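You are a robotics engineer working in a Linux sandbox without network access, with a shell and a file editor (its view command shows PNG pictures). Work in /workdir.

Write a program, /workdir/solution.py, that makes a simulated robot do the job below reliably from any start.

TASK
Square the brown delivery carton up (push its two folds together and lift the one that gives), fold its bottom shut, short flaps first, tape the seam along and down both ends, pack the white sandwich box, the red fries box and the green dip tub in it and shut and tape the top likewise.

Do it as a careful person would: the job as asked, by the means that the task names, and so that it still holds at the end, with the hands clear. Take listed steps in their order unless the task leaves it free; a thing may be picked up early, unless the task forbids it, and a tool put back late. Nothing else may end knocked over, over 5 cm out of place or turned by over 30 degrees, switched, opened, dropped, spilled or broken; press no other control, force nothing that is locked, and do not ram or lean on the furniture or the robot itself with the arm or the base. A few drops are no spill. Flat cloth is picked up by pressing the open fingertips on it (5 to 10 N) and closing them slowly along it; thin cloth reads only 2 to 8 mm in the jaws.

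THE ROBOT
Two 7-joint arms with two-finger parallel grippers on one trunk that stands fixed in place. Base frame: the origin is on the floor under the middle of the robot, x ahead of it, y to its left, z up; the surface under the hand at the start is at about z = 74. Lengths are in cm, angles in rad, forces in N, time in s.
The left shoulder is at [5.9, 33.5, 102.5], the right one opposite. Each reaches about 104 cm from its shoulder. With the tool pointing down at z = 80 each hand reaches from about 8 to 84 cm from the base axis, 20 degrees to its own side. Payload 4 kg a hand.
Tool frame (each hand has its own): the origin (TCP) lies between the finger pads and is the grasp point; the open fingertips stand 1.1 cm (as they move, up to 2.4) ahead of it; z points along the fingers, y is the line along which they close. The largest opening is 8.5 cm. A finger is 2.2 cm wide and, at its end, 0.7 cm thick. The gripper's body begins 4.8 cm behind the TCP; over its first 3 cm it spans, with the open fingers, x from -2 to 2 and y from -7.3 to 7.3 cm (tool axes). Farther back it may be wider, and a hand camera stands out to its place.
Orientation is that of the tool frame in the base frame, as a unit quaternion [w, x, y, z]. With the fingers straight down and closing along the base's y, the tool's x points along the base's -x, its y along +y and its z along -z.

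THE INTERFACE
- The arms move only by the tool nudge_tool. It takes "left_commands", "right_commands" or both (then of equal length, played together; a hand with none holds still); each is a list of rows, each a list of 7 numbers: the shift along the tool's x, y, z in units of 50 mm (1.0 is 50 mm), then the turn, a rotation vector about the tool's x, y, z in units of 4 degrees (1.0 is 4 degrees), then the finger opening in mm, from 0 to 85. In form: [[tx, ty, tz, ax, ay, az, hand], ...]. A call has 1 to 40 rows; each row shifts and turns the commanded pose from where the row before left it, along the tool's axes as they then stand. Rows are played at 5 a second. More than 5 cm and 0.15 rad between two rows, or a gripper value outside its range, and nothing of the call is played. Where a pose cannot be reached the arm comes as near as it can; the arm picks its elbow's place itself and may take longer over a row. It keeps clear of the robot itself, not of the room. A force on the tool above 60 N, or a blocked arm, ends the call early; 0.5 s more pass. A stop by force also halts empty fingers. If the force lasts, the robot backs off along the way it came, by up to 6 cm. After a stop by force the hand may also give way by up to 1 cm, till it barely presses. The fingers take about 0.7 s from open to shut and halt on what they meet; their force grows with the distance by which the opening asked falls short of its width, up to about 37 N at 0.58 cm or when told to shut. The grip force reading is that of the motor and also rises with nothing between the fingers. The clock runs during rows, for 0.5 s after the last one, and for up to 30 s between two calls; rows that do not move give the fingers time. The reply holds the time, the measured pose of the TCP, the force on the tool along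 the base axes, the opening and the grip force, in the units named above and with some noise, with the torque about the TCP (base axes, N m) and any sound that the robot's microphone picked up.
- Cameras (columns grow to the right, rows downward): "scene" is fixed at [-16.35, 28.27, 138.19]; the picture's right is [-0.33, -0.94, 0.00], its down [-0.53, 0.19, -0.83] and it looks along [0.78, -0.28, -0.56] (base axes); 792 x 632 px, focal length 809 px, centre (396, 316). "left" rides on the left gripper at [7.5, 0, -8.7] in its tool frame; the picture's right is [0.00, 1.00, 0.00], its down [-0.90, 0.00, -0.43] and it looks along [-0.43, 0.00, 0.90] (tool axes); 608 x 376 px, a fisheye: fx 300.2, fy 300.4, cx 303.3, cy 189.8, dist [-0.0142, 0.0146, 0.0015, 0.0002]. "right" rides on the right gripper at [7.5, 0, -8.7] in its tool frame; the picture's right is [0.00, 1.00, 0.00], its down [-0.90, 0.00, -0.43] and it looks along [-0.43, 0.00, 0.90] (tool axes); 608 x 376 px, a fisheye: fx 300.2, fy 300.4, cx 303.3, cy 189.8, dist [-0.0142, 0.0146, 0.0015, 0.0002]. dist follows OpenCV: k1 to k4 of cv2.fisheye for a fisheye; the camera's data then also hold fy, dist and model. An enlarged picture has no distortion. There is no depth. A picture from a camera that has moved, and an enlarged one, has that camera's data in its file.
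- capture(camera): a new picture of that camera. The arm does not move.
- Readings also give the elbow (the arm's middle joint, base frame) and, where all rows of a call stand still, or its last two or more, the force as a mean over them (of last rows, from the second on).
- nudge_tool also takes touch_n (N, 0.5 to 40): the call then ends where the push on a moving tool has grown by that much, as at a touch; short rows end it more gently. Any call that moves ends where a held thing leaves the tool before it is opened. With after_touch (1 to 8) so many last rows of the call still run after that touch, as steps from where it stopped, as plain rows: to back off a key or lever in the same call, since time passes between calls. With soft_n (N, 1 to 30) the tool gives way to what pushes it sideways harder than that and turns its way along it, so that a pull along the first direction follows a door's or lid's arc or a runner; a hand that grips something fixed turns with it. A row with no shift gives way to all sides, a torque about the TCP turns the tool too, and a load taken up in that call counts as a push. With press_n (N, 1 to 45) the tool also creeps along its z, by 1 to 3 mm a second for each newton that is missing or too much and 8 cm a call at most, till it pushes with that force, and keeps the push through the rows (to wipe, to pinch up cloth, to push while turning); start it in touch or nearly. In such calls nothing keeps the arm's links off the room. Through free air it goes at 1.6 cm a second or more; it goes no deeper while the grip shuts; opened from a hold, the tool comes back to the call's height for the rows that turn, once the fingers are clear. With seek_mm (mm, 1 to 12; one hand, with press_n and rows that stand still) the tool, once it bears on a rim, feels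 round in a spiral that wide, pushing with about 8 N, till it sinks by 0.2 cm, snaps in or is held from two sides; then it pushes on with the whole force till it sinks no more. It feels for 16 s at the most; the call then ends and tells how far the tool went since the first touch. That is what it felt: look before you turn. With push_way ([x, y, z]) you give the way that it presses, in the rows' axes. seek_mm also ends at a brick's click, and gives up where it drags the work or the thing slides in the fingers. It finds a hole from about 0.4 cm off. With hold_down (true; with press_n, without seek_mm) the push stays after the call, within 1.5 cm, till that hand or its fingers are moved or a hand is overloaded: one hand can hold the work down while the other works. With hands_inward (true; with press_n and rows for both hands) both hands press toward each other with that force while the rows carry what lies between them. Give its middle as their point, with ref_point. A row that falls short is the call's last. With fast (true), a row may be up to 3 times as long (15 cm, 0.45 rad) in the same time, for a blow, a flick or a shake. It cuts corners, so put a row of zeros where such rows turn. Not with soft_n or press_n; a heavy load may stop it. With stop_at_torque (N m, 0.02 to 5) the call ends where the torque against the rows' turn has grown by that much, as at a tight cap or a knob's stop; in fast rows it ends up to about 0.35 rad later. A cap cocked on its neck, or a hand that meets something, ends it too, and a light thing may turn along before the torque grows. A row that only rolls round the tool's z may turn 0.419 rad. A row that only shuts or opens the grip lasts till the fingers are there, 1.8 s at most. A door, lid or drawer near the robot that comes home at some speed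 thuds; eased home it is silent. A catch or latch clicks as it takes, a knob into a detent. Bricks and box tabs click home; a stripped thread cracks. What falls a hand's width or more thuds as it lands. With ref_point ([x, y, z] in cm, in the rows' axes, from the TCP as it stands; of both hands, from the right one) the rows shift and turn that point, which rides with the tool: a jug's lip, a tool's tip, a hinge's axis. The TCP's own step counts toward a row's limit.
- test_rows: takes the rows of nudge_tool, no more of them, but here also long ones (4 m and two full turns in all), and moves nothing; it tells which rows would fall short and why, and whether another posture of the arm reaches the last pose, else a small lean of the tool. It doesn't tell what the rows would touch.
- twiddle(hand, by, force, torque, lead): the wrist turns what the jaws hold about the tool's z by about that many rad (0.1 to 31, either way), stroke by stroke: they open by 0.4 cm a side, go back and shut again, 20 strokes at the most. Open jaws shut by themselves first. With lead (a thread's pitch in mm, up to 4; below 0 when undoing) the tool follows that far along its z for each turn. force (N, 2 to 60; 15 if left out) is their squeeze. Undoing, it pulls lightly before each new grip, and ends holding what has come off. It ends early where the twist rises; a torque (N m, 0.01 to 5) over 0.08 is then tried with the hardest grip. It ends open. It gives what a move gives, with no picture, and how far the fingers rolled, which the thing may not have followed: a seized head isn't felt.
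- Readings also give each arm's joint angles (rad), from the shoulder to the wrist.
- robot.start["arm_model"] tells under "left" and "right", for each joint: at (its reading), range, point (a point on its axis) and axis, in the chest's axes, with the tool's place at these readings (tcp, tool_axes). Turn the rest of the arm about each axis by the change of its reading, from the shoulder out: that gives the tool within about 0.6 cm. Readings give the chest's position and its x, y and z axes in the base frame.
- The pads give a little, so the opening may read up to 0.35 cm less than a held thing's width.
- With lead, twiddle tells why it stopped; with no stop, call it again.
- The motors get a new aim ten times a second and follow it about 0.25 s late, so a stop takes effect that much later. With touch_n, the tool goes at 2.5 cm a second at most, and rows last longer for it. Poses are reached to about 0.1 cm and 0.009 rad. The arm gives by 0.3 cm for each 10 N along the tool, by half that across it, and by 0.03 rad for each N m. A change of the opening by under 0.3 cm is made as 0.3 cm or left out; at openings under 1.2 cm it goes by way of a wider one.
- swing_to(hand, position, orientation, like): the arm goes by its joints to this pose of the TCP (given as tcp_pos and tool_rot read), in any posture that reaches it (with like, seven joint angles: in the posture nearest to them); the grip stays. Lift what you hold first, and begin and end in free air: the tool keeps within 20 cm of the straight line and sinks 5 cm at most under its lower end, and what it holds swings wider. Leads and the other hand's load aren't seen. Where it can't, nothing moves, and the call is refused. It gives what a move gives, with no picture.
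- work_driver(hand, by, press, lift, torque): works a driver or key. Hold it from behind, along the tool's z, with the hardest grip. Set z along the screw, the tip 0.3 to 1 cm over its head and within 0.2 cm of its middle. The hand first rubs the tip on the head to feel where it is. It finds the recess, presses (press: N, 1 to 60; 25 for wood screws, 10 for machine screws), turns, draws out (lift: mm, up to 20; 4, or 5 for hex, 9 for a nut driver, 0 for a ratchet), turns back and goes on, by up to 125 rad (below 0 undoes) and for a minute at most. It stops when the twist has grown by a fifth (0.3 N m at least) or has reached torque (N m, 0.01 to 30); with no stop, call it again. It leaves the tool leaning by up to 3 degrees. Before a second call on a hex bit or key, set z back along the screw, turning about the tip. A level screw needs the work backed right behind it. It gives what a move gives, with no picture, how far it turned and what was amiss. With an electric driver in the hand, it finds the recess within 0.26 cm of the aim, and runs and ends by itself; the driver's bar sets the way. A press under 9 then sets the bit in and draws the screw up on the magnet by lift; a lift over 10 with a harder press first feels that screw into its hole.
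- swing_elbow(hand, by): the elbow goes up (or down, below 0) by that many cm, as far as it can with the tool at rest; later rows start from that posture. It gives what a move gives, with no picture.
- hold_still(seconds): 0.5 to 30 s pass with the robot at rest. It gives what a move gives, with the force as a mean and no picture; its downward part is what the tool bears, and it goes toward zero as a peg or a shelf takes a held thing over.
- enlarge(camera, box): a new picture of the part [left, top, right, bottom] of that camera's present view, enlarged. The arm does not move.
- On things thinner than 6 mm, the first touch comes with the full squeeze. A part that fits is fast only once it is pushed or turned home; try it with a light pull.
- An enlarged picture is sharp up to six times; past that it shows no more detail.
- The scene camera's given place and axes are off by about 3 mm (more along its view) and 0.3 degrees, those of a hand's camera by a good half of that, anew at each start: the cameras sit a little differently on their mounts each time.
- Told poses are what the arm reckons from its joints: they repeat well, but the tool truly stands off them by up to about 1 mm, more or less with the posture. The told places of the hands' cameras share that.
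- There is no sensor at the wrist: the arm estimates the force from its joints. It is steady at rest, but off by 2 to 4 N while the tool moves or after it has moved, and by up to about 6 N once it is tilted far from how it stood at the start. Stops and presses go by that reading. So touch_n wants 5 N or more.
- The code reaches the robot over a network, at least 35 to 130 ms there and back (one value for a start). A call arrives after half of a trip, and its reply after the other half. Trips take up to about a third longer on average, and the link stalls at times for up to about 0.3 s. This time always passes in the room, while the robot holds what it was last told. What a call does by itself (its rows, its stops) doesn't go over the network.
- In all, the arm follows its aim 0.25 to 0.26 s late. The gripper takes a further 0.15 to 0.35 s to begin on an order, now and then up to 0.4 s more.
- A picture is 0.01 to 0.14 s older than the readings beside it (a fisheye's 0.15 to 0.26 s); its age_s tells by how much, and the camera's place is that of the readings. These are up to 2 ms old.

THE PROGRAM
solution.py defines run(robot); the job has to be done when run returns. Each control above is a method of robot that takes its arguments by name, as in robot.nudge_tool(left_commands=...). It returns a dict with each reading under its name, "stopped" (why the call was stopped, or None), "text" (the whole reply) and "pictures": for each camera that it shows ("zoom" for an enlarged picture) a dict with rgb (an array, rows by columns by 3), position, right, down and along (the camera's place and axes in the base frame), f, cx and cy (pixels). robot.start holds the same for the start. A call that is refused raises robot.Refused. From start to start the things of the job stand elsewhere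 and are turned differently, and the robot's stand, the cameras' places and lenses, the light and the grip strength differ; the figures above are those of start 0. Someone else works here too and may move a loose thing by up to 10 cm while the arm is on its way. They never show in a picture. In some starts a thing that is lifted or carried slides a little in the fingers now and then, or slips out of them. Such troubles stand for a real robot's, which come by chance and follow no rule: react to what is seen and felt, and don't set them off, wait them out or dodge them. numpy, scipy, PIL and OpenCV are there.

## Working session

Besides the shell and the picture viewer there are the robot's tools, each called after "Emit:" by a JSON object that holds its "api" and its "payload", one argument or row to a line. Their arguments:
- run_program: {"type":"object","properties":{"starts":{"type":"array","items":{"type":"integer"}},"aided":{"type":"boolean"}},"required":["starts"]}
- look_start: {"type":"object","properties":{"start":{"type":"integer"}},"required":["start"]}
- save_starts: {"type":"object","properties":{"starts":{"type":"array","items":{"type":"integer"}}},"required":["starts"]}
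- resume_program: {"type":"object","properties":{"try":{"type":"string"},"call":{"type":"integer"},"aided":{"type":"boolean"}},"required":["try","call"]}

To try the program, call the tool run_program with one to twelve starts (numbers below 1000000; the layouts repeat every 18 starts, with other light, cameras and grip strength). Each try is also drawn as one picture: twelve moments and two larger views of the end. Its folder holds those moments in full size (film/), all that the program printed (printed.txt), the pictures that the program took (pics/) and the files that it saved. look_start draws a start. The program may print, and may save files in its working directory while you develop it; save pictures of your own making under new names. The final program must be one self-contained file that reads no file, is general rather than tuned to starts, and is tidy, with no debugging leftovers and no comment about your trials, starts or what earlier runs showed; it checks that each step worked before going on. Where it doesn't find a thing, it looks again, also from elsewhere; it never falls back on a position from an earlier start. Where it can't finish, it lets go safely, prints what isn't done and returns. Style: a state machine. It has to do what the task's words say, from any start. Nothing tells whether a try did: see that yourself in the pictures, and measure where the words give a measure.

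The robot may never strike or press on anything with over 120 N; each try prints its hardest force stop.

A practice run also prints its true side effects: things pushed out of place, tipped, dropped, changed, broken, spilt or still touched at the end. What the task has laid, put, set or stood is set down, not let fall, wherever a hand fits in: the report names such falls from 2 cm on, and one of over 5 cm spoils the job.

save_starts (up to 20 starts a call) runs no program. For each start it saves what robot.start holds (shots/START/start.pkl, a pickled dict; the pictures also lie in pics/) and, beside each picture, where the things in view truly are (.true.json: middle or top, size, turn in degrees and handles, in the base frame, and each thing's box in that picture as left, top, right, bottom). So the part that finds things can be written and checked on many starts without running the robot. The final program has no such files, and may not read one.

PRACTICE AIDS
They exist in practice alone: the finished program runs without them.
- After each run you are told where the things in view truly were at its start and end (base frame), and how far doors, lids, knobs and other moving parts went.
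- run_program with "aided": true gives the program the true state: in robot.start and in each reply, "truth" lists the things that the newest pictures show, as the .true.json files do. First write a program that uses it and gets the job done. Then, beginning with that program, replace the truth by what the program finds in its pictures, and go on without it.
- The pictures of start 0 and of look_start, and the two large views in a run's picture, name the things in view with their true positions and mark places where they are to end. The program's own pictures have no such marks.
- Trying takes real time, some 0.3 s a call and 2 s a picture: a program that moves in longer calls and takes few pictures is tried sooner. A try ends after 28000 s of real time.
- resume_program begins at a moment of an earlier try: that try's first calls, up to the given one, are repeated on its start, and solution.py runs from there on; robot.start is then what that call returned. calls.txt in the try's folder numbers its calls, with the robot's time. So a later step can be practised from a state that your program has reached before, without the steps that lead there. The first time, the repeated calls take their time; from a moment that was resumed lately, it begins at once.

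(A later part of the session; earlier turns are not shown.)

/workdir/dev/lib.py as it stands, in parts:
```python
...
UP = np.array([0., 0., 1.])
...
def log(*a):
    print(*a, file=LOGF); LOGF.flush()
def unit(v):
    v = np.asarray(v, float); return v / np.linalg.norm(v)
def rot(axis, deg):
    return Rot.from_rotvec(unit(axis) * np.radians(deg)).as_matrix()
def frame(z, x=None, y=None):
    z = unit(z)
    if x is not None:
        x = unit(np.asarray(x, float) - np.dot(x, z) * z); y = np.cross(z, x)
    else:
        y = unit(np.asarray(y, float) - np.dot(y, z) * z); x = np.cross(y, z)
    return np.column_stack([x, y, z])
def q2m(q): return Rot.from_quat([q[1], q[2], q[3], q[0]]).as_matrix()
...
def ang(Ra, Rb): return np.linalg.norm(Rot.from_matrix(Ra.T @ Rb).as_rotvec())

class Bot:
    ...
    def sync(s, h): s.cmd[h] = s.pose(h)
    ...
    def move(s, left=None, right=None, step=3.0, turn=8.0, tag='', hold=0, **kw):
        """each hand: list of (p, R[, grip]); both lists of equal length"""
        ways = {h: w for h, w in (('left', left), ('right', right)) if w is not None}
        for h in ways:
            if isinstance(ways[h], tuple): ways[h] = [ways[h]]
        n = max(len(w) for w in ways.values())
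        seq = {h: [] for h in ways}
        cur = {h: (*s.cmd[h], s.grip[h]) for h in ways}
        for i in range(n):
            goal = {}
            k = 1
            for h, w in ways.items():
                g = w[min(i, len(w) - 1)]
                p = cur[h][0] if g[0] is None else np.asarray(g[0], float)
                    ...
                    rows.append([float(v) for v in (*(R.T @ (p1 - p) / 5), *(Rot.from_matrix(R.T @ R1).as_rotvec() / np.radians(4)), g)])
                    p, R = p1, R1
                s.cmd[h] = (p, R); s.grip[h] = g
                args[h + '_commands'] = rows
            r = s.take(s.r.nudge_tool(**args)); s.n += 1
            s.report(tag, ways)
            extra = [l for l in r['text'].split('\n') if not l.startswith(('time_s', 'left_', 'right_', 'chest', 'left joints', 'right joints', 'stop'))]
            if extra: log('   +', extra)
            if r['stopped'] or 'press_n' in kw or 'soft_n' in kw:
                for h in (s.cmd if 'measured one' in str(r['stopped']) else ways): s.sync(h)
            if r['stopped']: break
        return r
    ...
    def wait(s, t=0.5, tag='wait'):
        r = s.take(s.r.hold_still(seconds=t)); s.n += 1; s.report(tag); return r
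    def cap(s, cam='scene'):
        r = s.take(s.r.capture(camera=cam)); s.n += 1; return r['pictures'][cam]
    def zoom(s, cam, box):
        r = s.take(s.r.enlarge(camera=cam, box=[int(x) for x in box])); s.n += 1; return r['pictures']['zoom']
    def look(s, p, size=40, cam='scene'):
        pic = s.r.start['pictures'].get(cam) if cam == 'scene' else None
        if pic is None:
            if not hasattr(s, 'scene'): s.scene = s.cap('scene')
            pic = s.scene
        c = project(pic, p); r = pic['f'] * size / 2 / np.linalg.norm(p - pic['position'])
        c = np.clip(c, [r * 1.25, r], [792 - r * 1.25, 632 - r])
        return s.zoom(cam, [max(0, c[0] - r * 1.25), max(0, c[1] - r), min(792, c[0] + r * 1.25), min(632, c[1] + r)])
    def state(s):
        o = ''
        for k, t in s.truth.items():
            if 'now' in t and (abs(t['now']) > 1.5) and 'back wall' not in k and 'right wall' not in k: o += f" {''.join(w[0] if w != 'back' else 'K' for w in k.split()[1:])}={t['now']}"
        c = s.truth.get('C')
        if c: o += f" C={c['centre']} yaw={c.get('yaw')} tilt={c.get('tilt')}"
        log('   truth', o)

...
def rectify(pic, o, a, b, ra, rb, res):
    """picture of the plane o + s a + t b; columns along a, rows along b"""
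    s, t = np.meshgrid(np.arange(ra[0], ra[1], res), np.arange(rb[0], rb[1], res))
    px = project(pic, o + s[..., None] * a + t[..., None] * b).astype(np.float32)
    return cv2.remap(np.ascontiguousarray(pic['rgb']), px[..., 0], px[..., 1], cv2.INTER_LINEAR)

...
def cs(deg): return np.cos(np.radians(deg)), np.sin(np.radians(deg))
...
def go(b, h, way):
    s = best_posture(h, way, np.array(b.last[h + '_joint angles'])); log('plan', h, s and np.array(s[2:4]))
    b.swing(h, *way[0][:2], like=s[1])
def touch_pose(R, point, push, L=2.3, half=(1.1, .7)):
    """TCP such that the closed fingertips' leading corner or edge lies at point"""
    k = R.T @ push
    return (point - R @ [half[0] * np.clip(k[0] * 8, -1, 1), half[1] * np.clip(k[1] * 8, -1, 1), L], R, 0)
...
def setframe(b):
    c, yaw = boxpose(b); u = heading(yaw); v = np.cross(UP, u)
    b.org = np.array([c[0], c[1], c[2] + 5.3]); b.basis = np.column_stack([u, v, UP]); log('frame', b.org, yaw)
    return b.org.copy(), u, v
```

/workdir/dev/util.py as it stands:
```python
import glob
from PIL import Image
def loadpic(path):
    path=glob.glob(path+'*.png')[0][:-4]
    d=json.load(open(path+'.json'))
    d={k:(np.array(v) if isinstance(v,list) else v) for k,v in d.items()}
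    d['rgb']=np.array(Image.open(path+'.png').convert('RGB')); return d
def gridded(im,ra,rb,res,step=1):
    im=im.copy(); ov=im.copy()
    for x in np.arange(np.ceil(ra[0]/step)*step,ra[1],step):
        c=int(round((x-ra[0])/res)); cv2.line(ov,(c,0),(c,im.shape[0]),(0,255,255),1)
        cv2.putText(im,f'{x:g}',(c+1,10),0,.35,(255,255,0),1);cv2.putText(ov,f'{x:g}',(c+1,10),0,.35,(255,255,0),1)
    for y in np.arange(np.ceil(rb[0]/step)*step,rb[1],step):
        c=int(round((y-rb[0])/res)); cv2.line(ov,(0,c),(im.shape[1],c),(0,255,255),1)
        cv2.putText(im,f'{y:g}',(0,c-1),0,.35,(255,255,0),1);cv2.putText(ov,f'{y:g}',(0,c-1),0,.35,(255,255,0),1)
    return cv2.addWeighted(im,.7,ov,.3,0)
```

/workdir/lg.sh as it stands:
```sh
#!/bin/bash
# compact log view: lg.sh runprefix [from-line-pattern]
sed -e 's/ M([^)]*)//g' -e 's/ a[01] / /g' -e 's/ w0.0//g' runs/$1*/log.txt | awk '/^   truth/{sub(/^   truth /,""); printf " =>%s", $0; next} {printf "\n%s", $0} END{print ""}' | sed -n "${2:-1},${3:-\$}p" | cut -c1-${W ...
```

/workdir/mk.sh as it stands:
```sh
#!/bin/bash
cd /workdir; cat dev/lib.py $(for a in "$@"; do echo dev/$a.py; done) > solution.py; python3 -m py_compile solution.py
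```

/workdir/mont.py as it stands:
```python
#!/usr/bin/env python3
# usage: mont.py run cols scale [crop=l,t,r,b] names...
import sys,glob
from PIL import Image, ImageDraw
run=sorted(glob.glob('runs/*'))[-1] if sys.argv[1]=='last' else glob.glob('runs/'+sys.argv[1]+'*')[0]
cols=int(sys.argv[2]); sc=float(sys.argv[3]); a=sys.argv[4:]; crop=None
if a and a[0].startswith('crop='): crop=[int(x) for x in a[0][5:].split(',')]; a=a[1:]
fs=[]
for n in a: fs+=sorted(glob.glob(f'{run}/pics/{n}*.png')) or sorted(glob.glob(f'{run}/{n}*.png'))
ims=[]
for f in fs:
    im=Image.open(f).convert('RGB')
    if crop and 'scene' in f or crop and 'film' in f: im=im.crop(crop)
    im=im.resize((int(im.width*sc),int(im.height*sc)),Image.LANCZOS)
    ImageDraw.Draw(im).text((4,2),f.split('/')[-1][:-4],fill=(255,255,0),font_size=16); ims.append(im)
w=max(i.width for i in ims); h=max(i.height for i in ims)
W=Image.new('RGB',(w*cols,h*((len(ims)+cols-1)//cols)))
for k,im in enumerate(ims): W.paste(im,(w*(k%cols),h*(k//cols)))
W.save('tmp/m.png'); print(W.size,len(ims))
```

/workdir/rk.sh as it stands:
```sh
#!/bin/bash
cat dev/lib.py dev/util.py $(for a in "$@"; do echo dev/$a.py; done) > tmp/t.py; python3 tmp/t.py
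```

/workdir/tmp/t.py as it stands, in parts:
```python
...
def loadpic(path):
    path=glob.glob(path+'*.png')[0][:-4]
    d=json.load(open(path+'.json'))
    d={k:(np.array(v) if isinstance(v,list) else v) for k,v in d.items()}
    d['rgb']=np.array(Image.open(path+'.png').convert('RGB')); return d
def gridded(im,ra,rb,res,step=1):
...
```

```bash
cd /workdir; ./lg.sh 011 | sed 's/ C=.*//';  ./mont.py 011 3 .7 crop=150,80,792,560 '*scene'
```

```text
frame [ 59.35 -20.2   92.9 ] -69.55419183441248
plan left [0.   0.51]
[2] swing |l p(-15.9 -0.7 11.9) e(0.1 0.0 0.0) F(-0.6 -2.9 0.0)
   q [0.621, 0.391, -0.077, 1.491, 0.024, 0.754, -2.564]
plan right [0.   0.53]
[3] swing |r p(16.0 -0.8 11.9) e(0.0 -0.0 0.0) F(-1.4 -1.7 2.4) w5.99
   q [-0.436, 0.726, -0.319, 0.946, -0.295, 1.52, -0.942]
[4]  |l p(-16.1 -0.8 6.9) e(-0.1 -0.1 -0.0) F(0.3 -1.3 -0.1) |r p(15.9 -0.7 6.9) e(-0.1 0.0 -0.0) F(-1.5 -0.8 1.3) => lw=87.6
[5]  |l p(-6.7 0.0 -1.8) e(-0.1 0.0 0.1) F(2.3 -0.9 3.2) |r p(6.5 0.0 -1.9) e(-0.1 0.0 0.0) F(-3.7 -2.6 3.0) => rbf=129.1 lbf=128.5 lw=87.6
[7]  |l p(-9.4 0.2 5.4) e(-0.1 -0.0 -0.1) F(0.1 -2.3 -1.4) |r p(9.3 0.3 5.4) e(0.0 0.0 -0.0) F(-2.4 -1.0 0.2) => rbf=67.9 lbf=67.6 lw=87.7
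[8]  |l p(-6.8 0.0 -1.9) e(-0.2 -0.0 0.0) F(0.7 -2.2 1.6) |r p(6.6 0.0 -1.8) e(-0.0 0.0 0.1) F(-4.1 -2.1 2.1) => rbf=129.1 lbf=129.7 lw=87.5
[9] wait |l p(-6.8 0.0 -1.9) e(-0.2 -0.0 0.0) F(0.4 -2.3 1.2) |r p(6.6 0.0 -1.8) e(-0.0 -0.0 0.1) F(-4.5 -2.5 2.1) => rbf=129.1 lbf=129.9 lw=87.5
[10]  |l p(-9.5 0.2 5.3) e(-0.2 -0.0 -0.1) F(0.1 -1.0 -1.1) |r p(9.4 0.2 5.4) e(0.0 0.0 -0.0) F(-0.1 -2.8 1.2) => rbf=77.9 lbf=78.5 lw=87.7
[11]  |l p(-6.8 0.1 -1.9) e(-0.2 0.0 -0.0) F(-0.1 -1.2 2.4) |r p(6.6 0.1 -1.9) e(0.0 0.1 0.1) F(-4.3 -3.1 1.6) => rbf=129.4 lbf=130.3 lw=87.3
[12] wait |l p(-6.8 0.1 -1.9) e(-0.2 0.0 -0.0) F(0.1 -0.9 2.3) |r p(6.7 0.1 -1.9) e(0.1 0.0 0.0) F(-3.8 -4.0 1.6) => rbf=129.8 lbf=130.2 lw=87.4
[13]  |l p(-9.6 0.3 5.4) e(-0.2 0.0 -0.0) F(0.1 -2.0 -0.8) |r p(9.4 0.2 5.4) e(0.1 0.0 0.0) F(-3.3 -0.2 1.6) => rbf=78.7 lbf=78.9 lw=87.7
[14]  |l p(-15.5 0.1 17.4) e(-0.2 -0.1 0.0) F(-0.8 -2.7 -0.3) |r p(15.4 0.2 17.4) e(0.1 -0.0 -0.0) F(-2.3 -1.6 1.3) => rbf=78.7 lbf=78.9 lw=87.7
plan left [0.   0.72]
[16] swing |l p(-2.4 11.8 13.4) e(0.0 0.0 -0.1) F(0.6 -1.0 -0.3)
   q [0.192, 0.946, -0.723, 0.757, 0.024, 0.97, 0.684]
plan right [0.  0.7]
[17] swing |r p(1.0 -12.4 14.4) e(-0.0 0.0 0.0) F(-1.7 -3.1 -0.4)
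   q [-0.464, 0.227, -0.316, 1.676, -0.506, 1.227, -0.808]
[18]  |l p(-2.4 11.9 7.6) e(-0.0 0.1 1.1) F(-0.2 -2.2 11.3) |r p(0.9 -12.4 7.3) e(-0.0 -0.0 -0.1) F(-3.1 -1.8 1.8) => rbf=78.6 lbf=78.9 lw=87.7
[19]  |l p(-1.7 9.3 7.8) e(-0.8 2.7 0.2) a3 F(1.6 24.4 -1.4) |r p(-0.0 -8.2 8.0) e(-0.0 -0.9 0.4) F(0.2 -28.0 15.7) => rbf=79.1 lbf=79.4 lw=89.9 Kbf=13.7 fbf=13.8 ftf=1.8
[20]  |l p(-1.9 9.8 7.7) e(-1.0 5.5 2.2) a5 F(0.9 4.5 -0.1) |r p(-0.0 -8.0 7.7) e(-0.0 -3.1 2.4) a3 F(-0.7 -6.4 0.5) STOP  row 4 (right hand): the force on the tool passed its limit  => rbf=79.5 lbf=79.0 lw=89.9 Kbf=12.9 fbf=12.3 
[22]  |l p(-2.0 10.6 7.7) e(-1.2 8.5 5.3) a7 F(0.8 3.5 -0.4) |r p(-0.1 -7.2 7.1) e(-0.0 -4.6 4.5) a3 F(0.0 -7.4 -1.5) STOP  row 4 (right hand): the force on the tool passed its limit  => rbf=79.5 lbf=79.1 lw=89.9 Kbf=12.9 fbf=11.9
[24]  |l p(-2.4 11.3 7.7) e(-1.5 9.4 5.6) a9 F(-0.8 4.4 2.2) |r p(-0.0 -6.7 6.5) e(0.0 -4.1 4.2) a3 F(1.5 -7.8 -0.9) STOP  row 4 (right hand): the force on the tool passed its limit  => rbf=79.6 lbf=79.0 lw=89.9 Kbf=13.0 fbf=10.0 
[25] wait |l p(-2.4 11.4 7.7) e(-0.0 0.0 0.0) F(-1.0 3.9 2.9) |r p(-0.0 -6.7 6.5) e(-0.0 0.0 0.0) F(1.4 -7.7 -0.9) => rbf=79.6 lbf=79.0 lw=89.9 Kbf=13.0 fbf=9.8 Ktf=1.6
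[26]  |l p(-2.3 11.5 7.7) e(-1.5 4.9 0.1) a10 F(-0.2 2.0 -0.5) |r p(0.1 -6.3 6.3) e(0.2 0.9 -1.2) a3 F(0.9 -7.0 -0.4) STOP  row 5 (right hand): the force on the tool passed its limit  => rbf=79.7 lbf=79.0 lw=89.8 Kbf=13.2 fbf=11.5
[28] wait |l p(-2.5 11.7 7.8) e(-0.2 0.3 0.0) F(-1.3 1.2 0.6) |r p(0.0 -6.3 6.3) e(-0.1 0.1 -0.0) F(-0.0 -6.4 0.5) => rbf=79.7 lbf=78.9 lw=89.8 Kbf=12.6 fbf=9.9
(1347, 1008) 7
```

View /workdir/tmp/m.png

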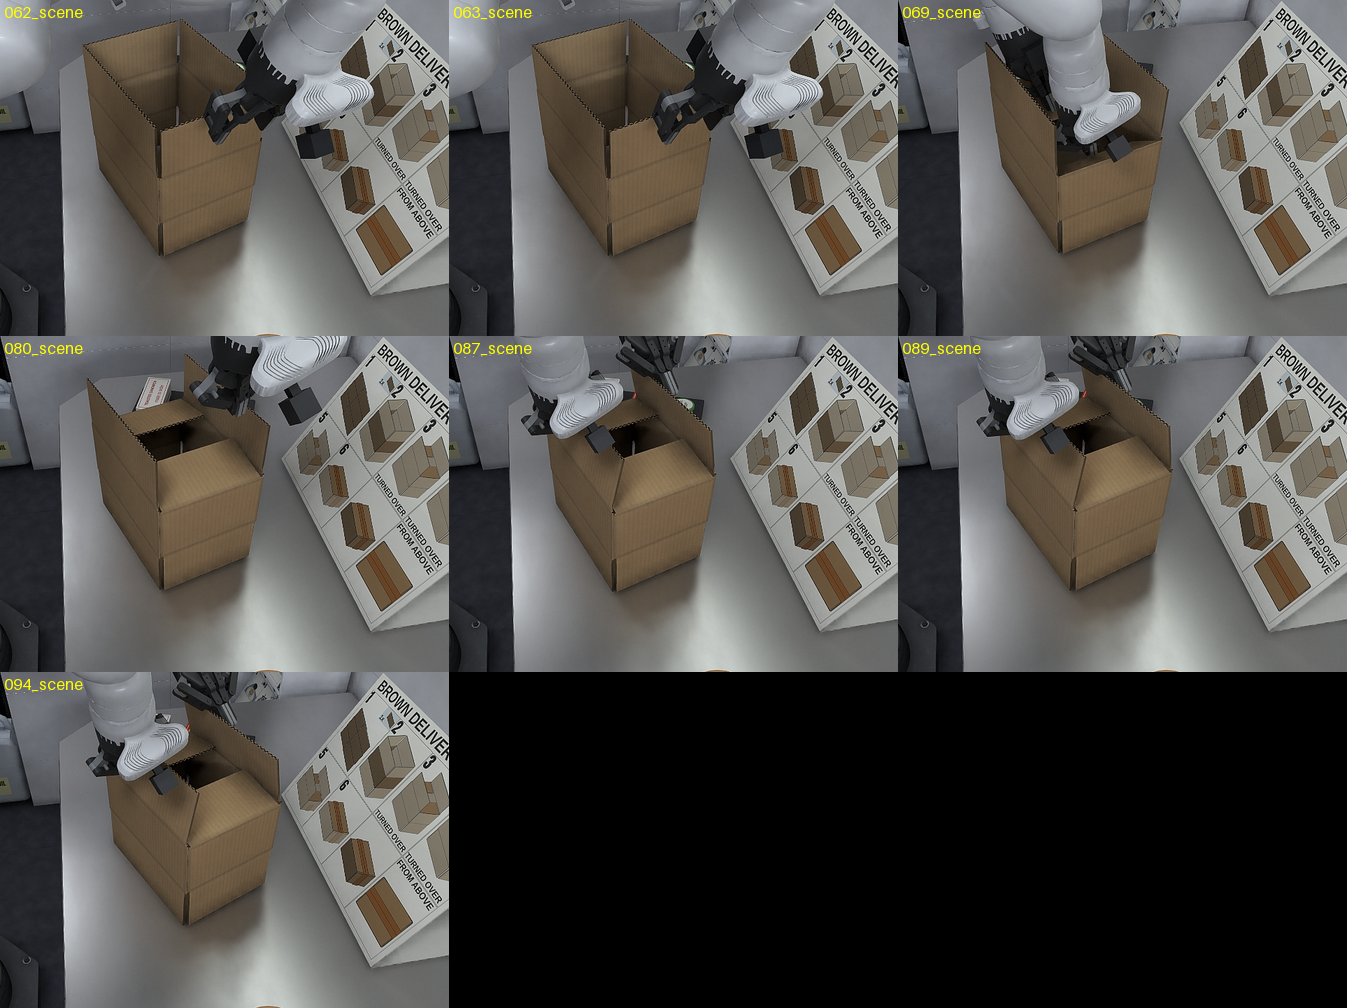

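```bash
cd /workdir
cat > dev/exp9.py <<'E'
def run(robot):
    b = Bot(robot); pic = robot.start['pictures']['scene']
    p = np.array([55., -25, 105]); d = unit(p + 10 * UP - pic['position']); log(pic['position'], d)
    z = unit(-UP + d * d[2])
    go(b, 'right', [(p, frame(z, y=d))])
    for R, g in ((frame(z, y=d), 85), (frame(z, x=-d), 85), (frame(z, x=-d), 0)):
        if ang(R, b.cmd['right'][1]) > 1: go(b, 'right', [(p, R)])
        b.move(right=(None, None, g), hold=5); b.look(p - 13 * z, 38); log('pose', json.dumps([b.last['right_tcp_pos'], b.last['right_tool_rot']]))
E
./mk.sh exp9; python3 -c "
import json
for s in range(18): print(s,[round(x) for x in json.load(open(f'shots/{s}/pics/000_scene.json'))['position']],end='; ')"
```

```text
0 [-16, 28, 138]; 1 [33, -93, 184]; 2 [1, 25, 158]; 3 [78, -48, 157]; 4 [83, -93, 178]; 5 [106, -63, 145]; 6 [75, -74, 152]; 7 [40, -83, 146]; 8 [92, -78, 140]; 9 [38, 60, 178]; 10 [61, -110, 219]; 11 [99, -60, 152]; 12 [48, -83, 143]; 13 [91, -61, 155]; 14 [-9, 78, 213]; 15 [38, -74, 147]; 16 [-3, 15, 155]; 17 [95, -65, 147]; 
```

Emit:
{"api": "run_program", "payload": {
  "starts": [12],
  "aided": true
}}

```text
start 12: the program ran to its end; ended at 25 s after 8 calls; force stops 0; side effects: none; picture: runs/012_start12/film.png
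truly, at the start (base frame, cm): brown delivery carton middle [58.5, -17.5, 74.2], turned -90.0 degrees; white sandwich box middle [61.9, 16.9, 77.3], turned 70.0 degrees; brown delivery carton inside top [54.0, -17.5, 82.8], turned -90.0 degrees; red fries box middle [70.8, 13.4, 77.2], turned 65.0 degrees; green dip tub middle [79.1, 10.1, 77.1], turned 68.0 degrees; brown delivery carton back bottom flap middle [49.1, -34.5, 75.2], turned to 0.0 degrees (shut 90.0, open 0.0); brown delivery carton right bottom flap middle [49.5, -38.0, 74.5], turned to -0.0 degrees (shut 90.0, open 0.0); brown delivery carton back wall middle [58.5, -34.5, 75.2], turned to 178.0 degrees (shut 90.0, open 0.0); brown delivery carton front bottom flap middle [49.1, -17.5, 74.2], turned to 0.0 degrees (shut 90.0, open 0.0); brown delivery carton right wall middle [58.5, -38.0, 74.5], turned to 2.0 degrees (shut 90.0, open 0.0); brown delivery carton left bottom flap middle [49.5, -14.0, 74.9], turned to 0.0 degrees (shut 90.0, open 0.0); black order board middle [70.3, 13.6, 74.6], turned 68.0 degrees; brown delivery carton left wall middle [58.5, -14.0, 74.9], turned to 2.0 degrees (shut 90.0, open 0.0); brown delivery carton back top flap middle [67.9, -34.5, 75.2], turned to 0.0 degrees (shut 90.0, open 0.0); brown delivery carton right top flap middle [67.5, -38.0, 74.5], turned to -0.0 degrees (shut 90.0, open 0.0); brown delivery carton front top flap middle [67.9, -17.5, 74.2], turned to 0.0 degrees (shut 90.0, open 0.0)
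truly, at the end (base frame, cm): brown delivery carton middle [58.5, -17.5, 74.2], turned -90.0 degrees; white sandwich box middle [61.9, 16.9, 77.3], turned 70.0 degrees; brown delivery carton inside top [54.0, -17.5, 82.8], turned -90.0 degrees; red fries box middle [70.8, 13.4, 77.2], turned 65.0 degrees; green dip tub middle [79.1, 10.1, 77.1], turned 68.0 degrees; brown delivery carton back wall middle [58.5, -34.5, 75.2], turned to 178.0 degrees (shut 90.0, open 0.0); brown delivery carton back bottom flap middle [49.1, -34.5, 75.2], turned to 0.0 degrees (shut 90.0, open 0.0); brown delivery carton front bottom flap middle [49.1, -17.5, 74.2], turned to 0.0 degrees (shut 90.0, open 0.0); brown delivery carton left wall middle [58.5, -14.0, 74.9], turned to 2.0 degrees (shut 90.0, open 0.0); brown delivery carton left bottom flap middle [49.5, -14.0, 74.9], turned to 0.0 degrees (shut 90.0, open 0.0); brown delivery carton right wall middle [58.5, -38.0, 74.5], turned to 2.0 degrees (shut 90.0, open 0.0); brown delivery carton right bottom flap middle [49.5, -38.0, 74.5], turned to -0.0 degrees (shut 90.0, open 0.0); brown delivery carton back top flap middle [67.9, -34.5, 75.2], turned to 0.0 degrees (shut 90.0, open 0.0); black order board middle [70.3, 13.6, 74.6], turned 68.0 degrees; brown delivery carton front top flap middle [67.9, -17.5, 74.2], turned to 0.0 degrees (shut 90.0, open 0.0); brown delivery carton left top flap middle [67.5, -14.0, 74.9], turned to 0.0 degrees (shut 90.0, open 0.0)
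truly, parts that move: brown delivery carton back bottom flap turns from 90 (shut) to 0 (open) degrees: 0 at the start, 0 to 0 on the way, 0 at the end; brown delivery carton right bottom flap turns from 90 (shut) to 0 (open) degrees: -0 at the start, -0 to -0 on the way, -0 at the end; brown delivery carton back wall turns from 90 (shut) to 0 (open) degrees: 178 at the start, 178 to 178 on the way, 178 at the end; brown delivery carton front bottom flap turns from 90 (shut) to 0 (open) degrees: 0 at the start, 0 to 0 on the way, 0 at the end; brown delivery carton right wall turns from 90 (shut) to 0 (open) degrees: 2 at the start, 2 to 2 on the way, 2 at the end; brown delivery carton left bottom flap turns from 90 (shut) to 0 (open) degrees: 0 at the start, 0 to 0 on the way, 0 at the end; brown delivery carton left wall turns from 90 (shut) to 0 (open) degrees: 2 at the start, 2 to 2 on the way, 2 at the end; brown delivery carton back top flap turns from 90 (shut) to 0 (open) degrees: 0 at the start, 0 to 0 on the way, 0 at the end
```

```bash
cd /workdir; cat > dev/k7.py <<'E'
run='runs/012_start12'
poses=[json.loads(l[5:]) for l in open('/workdir/'+run+'/log.txt') if l.startswith('pose')]
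ims=[]
for i,(f,(p,q)) in enumerate(zip(sorted(glob.glob(run+'/pics/*zoom.png')),poses)):
    pic=loadpic(f[:-4]); R=q2m(q); a=R[:,0] if i==0 else R[:,1]
    im=rectify(pic,np.array(p),a,R[:,2],(-13,13),(-30,4),.045); im=(255*(im/255.)**.6).astype(np.uint8)
    ims.append(gridded(im,(-13,13),(-30,4),.045,2))
Image.fromarray(np.hstack(ims)).save('tmp/m.png')
E
./rk.sh k7
```

```text
(no output)
```

View /workdir/tmp/m.png

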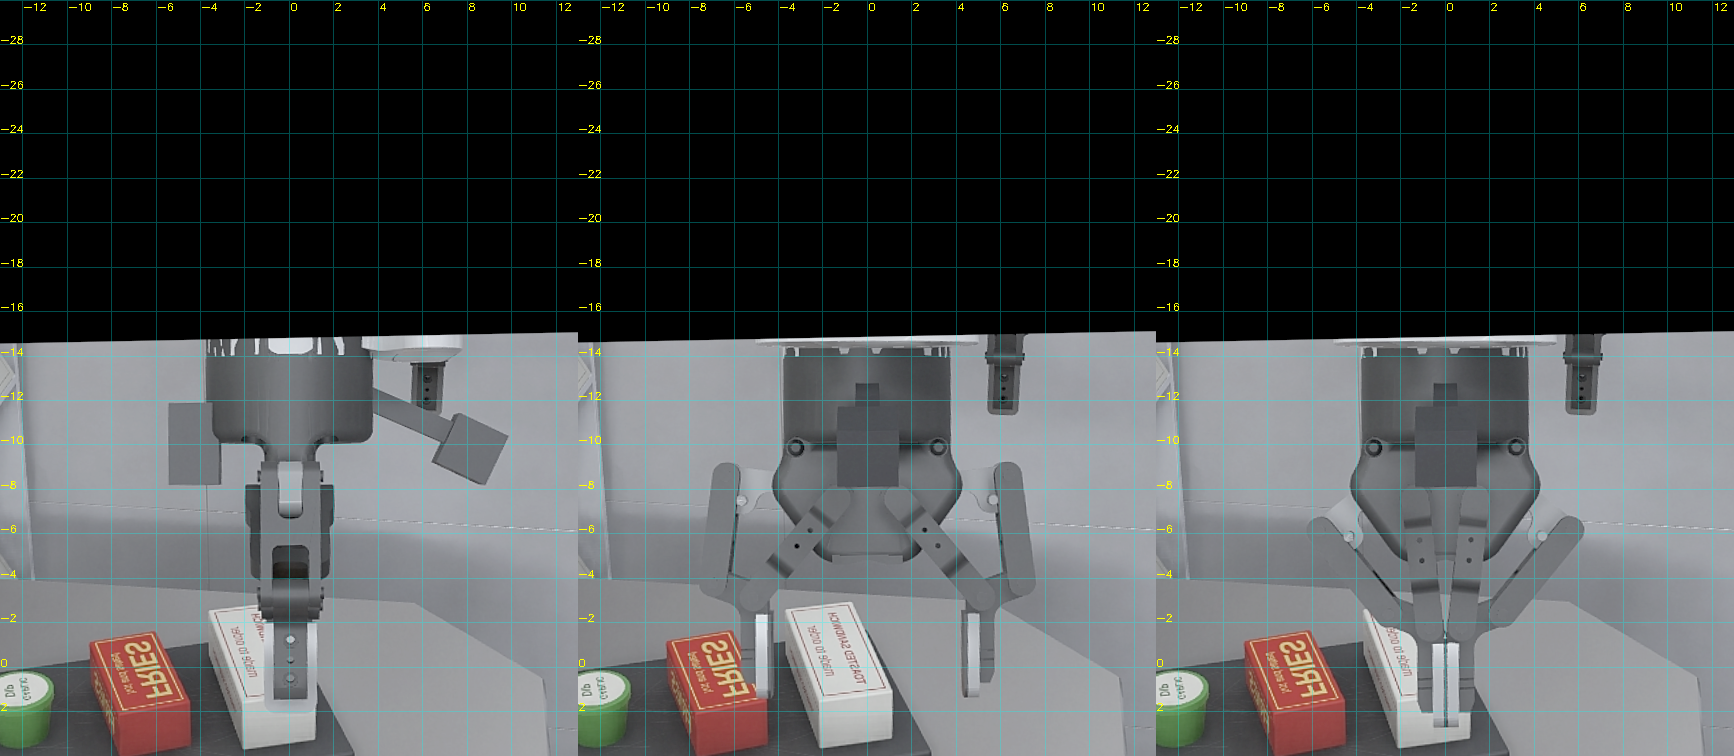

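```bash
cd /workdir
cat > dev/exp10.py <<'E'
def run(robot):
    b = Bot(robot); b.cap()
    c, u, v = setframe(b)
    Rh = rot(u, 8) @ frame(-UP, x=v)
    Hd = lambda h: (c + 5.7 * v + h * UP - 1.1 * Rh[:, 2], Rh, 85)
    def Lg(side, ph):
        r = np.interp(ph, [0, 40], [7.6, 6.]); cc, s = cs(ph); n = -side * v; d = UP * cc + n * s; m = n * cc - UP * s
        H = c - .2 * UP + side * 8.7 * v
        if side > 0: R = rot(u, -3) @ rot(v, 10) @ frame(-UP, x=v)
        else: R = rot(u, 35) @ rot(v, -25) @ frame(-UP, x=u)
        return touch_pose(R, H + r * d - .2 * m, m)
    go(b, 'left', [(Lg(-1, -20)[0] + 7 * UP, Lg(-1, -20)[1])] + [Lg(-1, p) for p in range(-20, 91, 10)])
    go(b, 'right', [Hd(12), Hd(-2.3)]); b.move(right=Hd(12), hold=3); b.cap('right')
    b.move(left=Lg(-1, -20), step=2)
    b.move(right=[Hd(3), Hd(-2.3)], step=1.5, hold=2); b.state(); b.cap()
    for ps in (range(-15, 11, 5), range(15, 26, 5), range(30, 46, 5)):
        b.move(left=[Lg(-1, p) for p in ps], hold=2); b.state()
    b.cap()
    b.move(right=Hd(12), step=1.5); b.state()
    b.move(right=[(Lg(1, -20)[0] + 5 * UP, Lg(1, -20)[1], 0), Lg(1, -20)], step=2); b.state(); b.cap()
    b.move(left=[Lg(-1, p) for p in range(50, 91, 10)], hold=2); b.state()
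    for ps in (range(-15, 46, 5), range(50, 91, 10)):
        b.move(right=[Lg(1, p) for p in ps], hold=2); b.state()
    b.move(left=Lg(-1, 95), right=Lg(1, 95), hold=2); b.state(); b.cap(); b.wait(10); b.state()
    b.move(left=[Lg(-1, p) for p in range(80, 29, -10)], right=[Lg(1, p) for p in range(80, 29, -10)], hold=2); b.state()
    b.move(left=(b.cmd['left'][0] + 8 * UP, None), right=(b.cmd['right'][0] + 8 * UP, None)); b.cap(); b.state()
E
./mk.sh exp10
```

```text
(no output)
```

Emit:
{"api": "resume_program", "payload": {
  "try": "011_start12",
  "call": 59,
  "aided": true
}}

```text
start 12: the program ran to its end; ended at 250 s after 24 calls; force stops 0; side effects: none; picture: runs/013_start12/film.png
truly, at the start (base frame, cm): brown delivery carton middle [58.5, -17.5, 74.2], turned -90.0 degrees; white sandwich box middle [61.9, 16.9, 77.3], turned 70.0 degrees; brown delivery carton inside top [54.0, -17.5, 82.8], turned -90.0 degrees; red fries box middle [70.8, 13.4, 77.2], turned 65.0 degrees; green dip tub middle [79.1, 10.1, 77.1], turned 68.0 degrees; brown delivery carton back bottom flap middle [49.1, -34.5, 75.2], turned to 0.0 degrees (shut 90.0, open 0.0); brown delivery carton right bottom flap middle [49.5, -38.0, 74.5], turned to -0.0 degrees (shut 90.0, open 0.0); brown delivery carton back wall middle [58.5, -34.5, 75.2], turned to 178.0 degrees (shut 90.0, open 0.0); brown delivery carton front bottom flap middle [49.1, -17.5, 74.2], turned to 0.0 degrees (shut 90.0, open 0.0); brown delivery carton right wall middle [58.5, -38.0, 74.5], turned to 2.0 degrees (shut 90.0, open 0.0); brown delivery carton left bottom flap middle [49.5, -14.0, 74.9], turned to 0.0 degrees (shut 90.0, open 0.0); black order board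 middle [70.3, 13.6, 74.6], turned 68.0 degrees; brown delivery carton left wall middle [58.5, -14.0, 74.9], turned to 2.0 degrees (shut 90.0, open 0.0); brown delivery carton back top flap middle [67.9, -34.5, 75.2], turned to 0.0 degrees (shut 90.0, open 0.0); brown delivery carton right top flap middle [67.5, -38.0, 74.5], turned to -0.0 degrees (shut 90.0, open 0.0); brown delivery carton front top flap middle [67.9, -17.5, 74.2], turned to 0.0 degrees (shut 90.0, open 0.0)
truly, at the end (base frame, cm): brown delivery carton middle [58.5, -19.9, 87.6], turned -73.0 degrees; white sandwich box middle [62.0, 17.1, 77.3], turned 70.0 degrees; brown delivery carton inside top [66.8, -17.3, 92.1], turned -73.0 degrees; red fries box middle [70.8, 13.4, 77.2], turned 65.0 degrees; green dip tub middle [79.1, 10.1, 77.1], turned 68.0 degrees; brown delivery carton front bottom flap middle [58.4, -19.9, 97.0], turned to -1.0 degrees (shut 90.0, open 0.0); brown delivery carton back bottom flap middle [75.3, -15.4, 97.0], turned to 0.0 degrees (shut 90.0, open 0.0); brown delivery carton left bottom flap middle [64.4, -10.1, 93.2], turned to 78.8 degrees (shut 90.0, open 0.0); brown delivery carton right bottom flap middle [69.4, -25.2, 93.2], turned to 78.4 degrees (shut 90.0, open 0.0); brown delivery carton left wall middle [63.3, -6.0, 87.6], turned to 87.7 degrees (shut 90.0, open 0.0); brown delivery carton right wall middle [70.5, -29.2, 87.6], turned to 87.7 degrees (shut 90.0, open 0.0); brown delivery carton back wall middle [75.3, -15.4, 87.6], turned to 92.3 degrees (shut 90.0, open 0.0); brown delivery carton front top flap middle [58.5, -19.9, 78.3], turned to -0.1 degrees (shut 90.0, open 0.0); brown delivery carton right top flap middle [70.5, -29.3, 78.7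], turned to -0.0 degrees (shut 90.0, open 0.0); brown delivery carton left top flap middle [63.3, -6.0, 78.7], turned to -0.0 degrees (shut 90.0, open 0.0); brown delivery carton back top flap middle [75.2, -15.4, 78.3], turned to 1.4 degrees (shut 90.0, open 0.0)
truly, parts that move: brown delivery carton back bottom flap turns from 90 (shut) to 0 (open) degrees: 0 at the start, 0 to 0 on the way, 0 at the end; brown delivery carton right bottom flap turns from 90 (shut) to 0 (open) degrees: -0 at the start, -0 to 129.8 on the way, 78.4 at the end; brown delivery carton back wall turns from 90 (shut) to 0 (open) degrees: 178 at the start, 92.1 to 178 on the way, 92.3 at the end; brown delivery carton front bottom flap turns from 90 (shut) to 0 (open) degrees: 0 at the start, -1 to 7.4 on the way, -1 at the end; brown delivery carton right wall turns from 90 (shut) to 0 (open) degrees: 2 at the start, 2 to 87.9 on the way, 87.7 at the end; brown delivery carton left bottom flap turns from 90 (shut) to 0 (open) degrees: 0 at the start, 0 to 130.3 on the way, 78.8 at the end; brown delivery carton left wall turns from 90 (shut) to 0 (open) degrees: 2 at the start, 2 to 87.9 on the way, 87.7 at the end; brown delivery carton back top flap turns from 90 (shut) to 0 (open) degrees: 0 at the start, 0 to 5.1 on the way, 1.4 at the end
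```

```bash
cd /workdir; ./lg.sh 013 | sed 's/ tilt=90//';  ./mont.py 013 3 .7 crop=150,80,792,560 '*scene'
```

```text
frame [ 59.85 -19.95  92.9 ] -71.11975615699285
plan left [0.  1.1]
[2] swing |l p(-0.1 -13.5 15.5) e(-0.0 -0.0 -0.0) F(-0.8 -1.0 -1.4)
   q [1.141, 0.599, -0.04, 1.157, 0.674, 0.951, -0.07]
plan right [0.   0.57]
[3] swing |r p(-0.0 5.6 13.1) e(-0.0 0.0 -0.0) F(-1.9 -2.6 0.3)
   q [0.049, 0.682, -0.456, 0.901, 0.297, 1.468, -0.077]
[4]  |r p(0.0 5.5 13.1) e(0.0 -0.0 0.0) F(-2.5 -3.4 -0.4) w8.48
[6]  |l p(-0.1 -13.5 8.5) e(0.0 0.0 -0.0) F(-0.3 -2.1 -0.5)
[7]  |r p(-0.0 5.5 -1.2) e(-0.0 -0.1 0.1) F(-2.2 -3.1 2.3) w8.51 => rbf=104.7 lbf=105.0 lw=87.8 C=[51.5, -22.5, 87.6] yaw=-71.0
[9]  |l p(0.1 -9.8 8.7) e(0.1 -0.1 0.1) F(-1.2 -2.6 -0.4) => rbf=104.7 lbf=104.9 fbf=6.1 lw=87.7 Ktf=2.1 C=[51.7, -22.4, 87.6] yaw=-71.0
[10]  |l p(0.1 -8.1 7.7) e(0.0 -0.0 0.1) F(0.1 -4.1 2.6) => rbf=104.7 lbf=104.9 fbf=7.4 lw=87.7 Ktf=5.1 C=[53.2, -21.9, 87.6] yaw=-71.0
[11]  |l p(0.1 -6.7 6.0) e(0.1 -0.1 0.1) F(-0.9 -5.2 2.1) => rbf=104.9 lbf=104.7 fbf=5.0 lw=87.7 Ktf=4.1 C=[55.0, -21.3, 87.6] yaw=-71.0
[13]  |r p(-0.0 5.6 13.0) e(-0.0 0.0 -0.1) F(-0.4 -3.0 0.2) w8.48 => rbf=78.7 lbf=83.7 lw=87.8 Ktf=2.2 C=[55.4, -21.1, 87.6] yaw=-71.0
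[14]  |r p(0.4 9.7 13.7) e(-0.3 -3.0 4.7) a6 F(-1.9 -2.6 1.3)
   + ['right hand out of reach, approached as far as the arm can: row 3 (row 3: the arm is stretched; short by 1.3 cm and 0.052 rad)'] => rbf=78.7 lbf=83.7 lw=87.8 Ktf=2.2 C=[55.4, -21.1, 87.6] yaw=-71.0
[16]  |l p(0.1 -3.5 2.5) e(0.1 0.1 -0.0) F(-1.1 -0.6 0.2) => rbf=78.4 lbf=82.1 lw=87.9 Ktf=2.1 C=[58.4, -20.1, 87.6] yaw=-71.0
[17]  |r p(-0.4 2.9 10.5) e(-0.1 -2.9 3.9) a6 F(-2.7 -2.6 1.5) => rbf=78.4 lbf=82.1 lw=87.9 Ktf=2.1 C=[58.4, -20.1, 87.6] yaw=-71.0
[18]  |r p(-0.0 -0.0 6.3) e(0.3 -2.4 3.9) a6 F(-1.3 1.3 2.5) => rbf=78.4 lbf=78.9 lw=87.8 C=[58.3, -20.1, 87.6] yaw=-72.0
[19]  |l p(0.3 -4.1 2.4) e(0.3 -0.5 0.4) F(-4.5 -9.2 2.9) |r p(-0.1 -0.4 6.1) e(0.2 -2.2 4.2) a6 F(-1.9 5.7 9.0) => rbf=78.4 lbf=78.9 lw=87.8 C=[58.1, -20.2, 87.6] yaw=-72.0 tilt=89
[21] wait |l p(0.3 -4.1 2.4) e(0.3 -0.5 0.4) F(-4.2 -9.1 3.0) |r p(-0.1 -0.5 6.1) e(0.2 -2.2 4.2) a6 F(-1.8 5.6 8.7) => rbf=78.4 lbf=78.9 lw=87.8 C=[58.1, -20.2, 87.6] yaw=-72.0 tilt=89
[22]  |l p(0.1 -7.6 7.2) e(0.0 0.1 0.1) F(-1.0 0.1 -1.8) |r p(-0.3 3.9 11.8) e(-0.2 -3.0 4.0) a6 F(-0.9 -3.9 1.1) => rbf=78.4 lbf=78.8 lw=87.7 C=[58.5, -19.9, 87.6] yaw=-73.0
[23]  |l p(0.0 -7.6 15.1) e(0.0 0.1 0.0) F(-2.1 -1.6 -1.4) |r p(-0.9 3.3 19.8) e(-0.8 -3.6 4.0) a6 F(-2.9 -1.4 0.1) => rbf=78.4 lbf=78.8 lw=87.7 C=[58.5, -19.9, 87.6] yaw=-73.0
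(1347, 1008) 7
```

View /workdir/tmp/m.png

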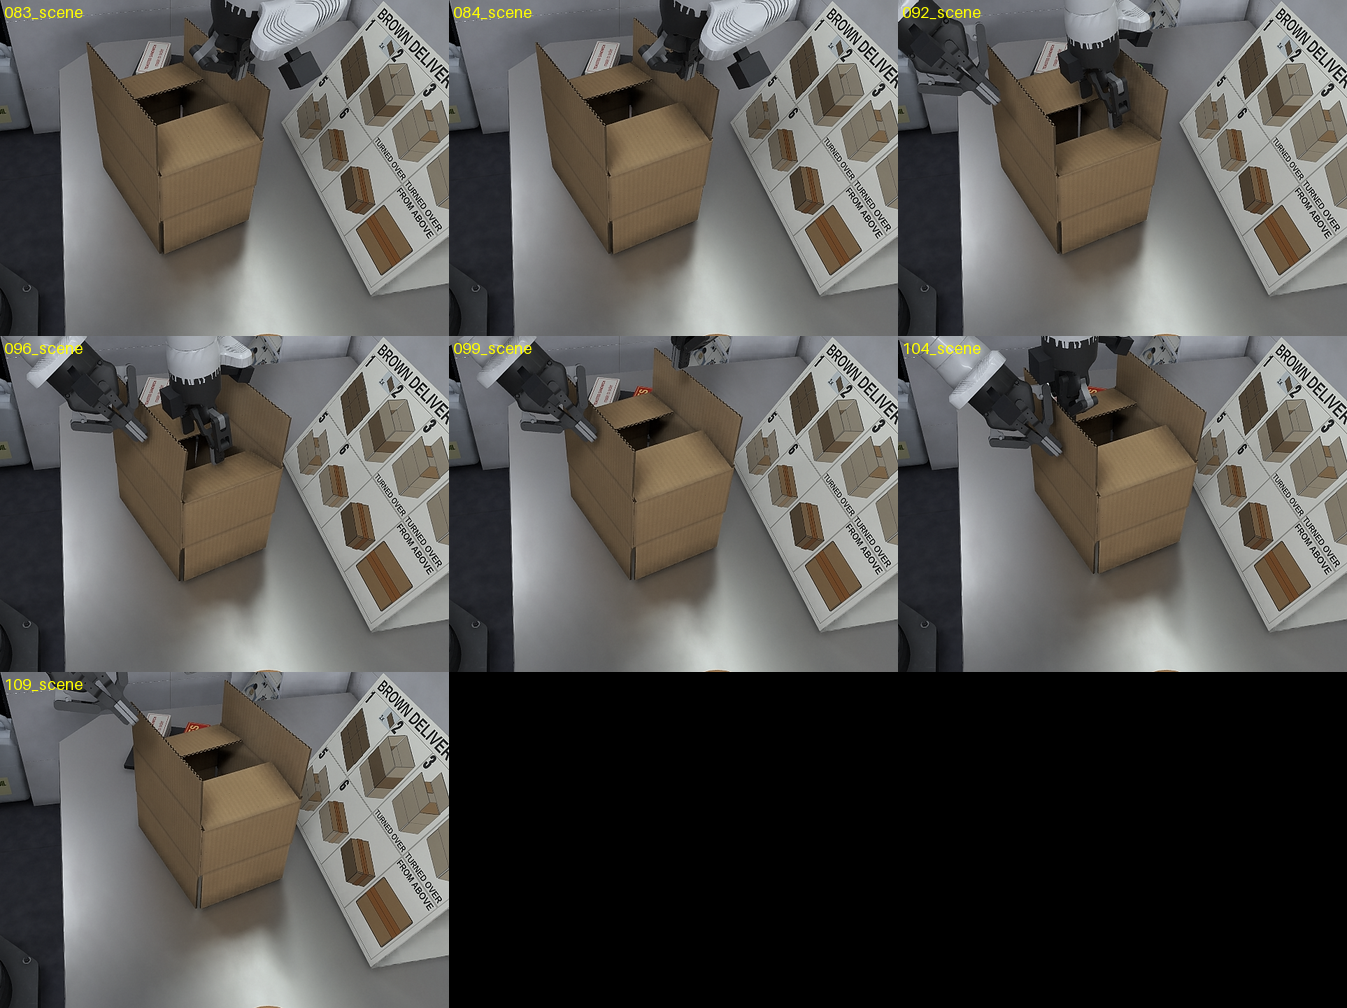

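```bash
cd /workdir; python3 - <<'E'
s=open('dev/lib.py').read()
s=s.replace("""            if r['stopped'] or 'press_n' in kw""","""            for h in ways:
                if h + ' hand out of reach' in r['text']: s.sync(h)
            if r['stopped'] or 'press_n' in kw""")
open('dev/lib.py','w').write(s)
E
cat > dev/exp11.py <<'E'
def run(robot):
    b = Bot(robot); b.cap()
    c, u, v = setframe(b)
    Rh = rot(u, 10) @ frame(-UP, x=v)
    Hd = lambda h: (c + 5.7 * v + h * UP - 1.1 * Rh[:, 2], Rh, 85)
    def Lg(side, ph, grip, back=0, r=6.6):
        cc, s = cs(ph); n = -side * v; d = UP * cc + n * s
        H = c - .2 * UP + side * 8.7 * v; g, gs = cs(15)
        R = frame(u * g - d * gs, x=d)
        return (H + r * d - (11.8 + back) * u, R, grip)
    go(b, 'left', [Lg(-1, 0, 40, 7)] + [Lg(-1, p, 0) for p in range(0, 80, 10)] + [Lg(1, p, 0) for p in range(0, 80, 10)])
    go(b, 'right', [Hd(12), Hd(-1.5)])
    b.move(left=Lg(-1, 0, 40, 7), right=Hd(12), hold=3); b.cap('left')
    b.move(left=Lg(-1, 0, 40), step=2); b.move(left=Lg(-1, 0, 0)); b.state()
    b.move(right=[Hd(3), Hd(-1.5)], step=1.5, hold=2); b.state(); b.cap()
    for ps in (range(5, 16, 5), range(20, 46, 5)):
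        b.move(left=[Lg(-1, p, 0) for p in ps], hold=2); b.state()
    b.cap()
    b.move(right=[Hd(12), (Hd(14)[0] + 10 * u, None)], step=2); b.state()
    b.move(left=[Lg(-1, p, 0) for p in range(50, 76, 5)], hold=25); b.state(); b.cap()
    b.move(left=[Lg(-1, p, 0) for p in range(70, 39, -5)]); b.move(left=Lg(-1, 40, 30), hold=2); b.move(left=Lg(-1, 40, 40, 6)); b.state()
    c, u, v = setframe(b)
    b.move(left=[Lg(1, 0, 40, 6), Lg(1, 0, 40)], step=2); b.move(left=Lg(1, 0, 0)); b.state(); b.cap()
    b.move(left=[Lg(1, p, 0) for p in range(5, 76, 5)], hold=25); b.state()
    b.move(left=[Lg(1, p, 0) for p in range(70, 39, -5)]); b.move(left=Lg(1, 40, 30), hold=2); b.move(left=Lg(1, 40, 40, 6)); b.state(); b.cap()
E
./mk.sh exp11
```

```text
(no output)
```

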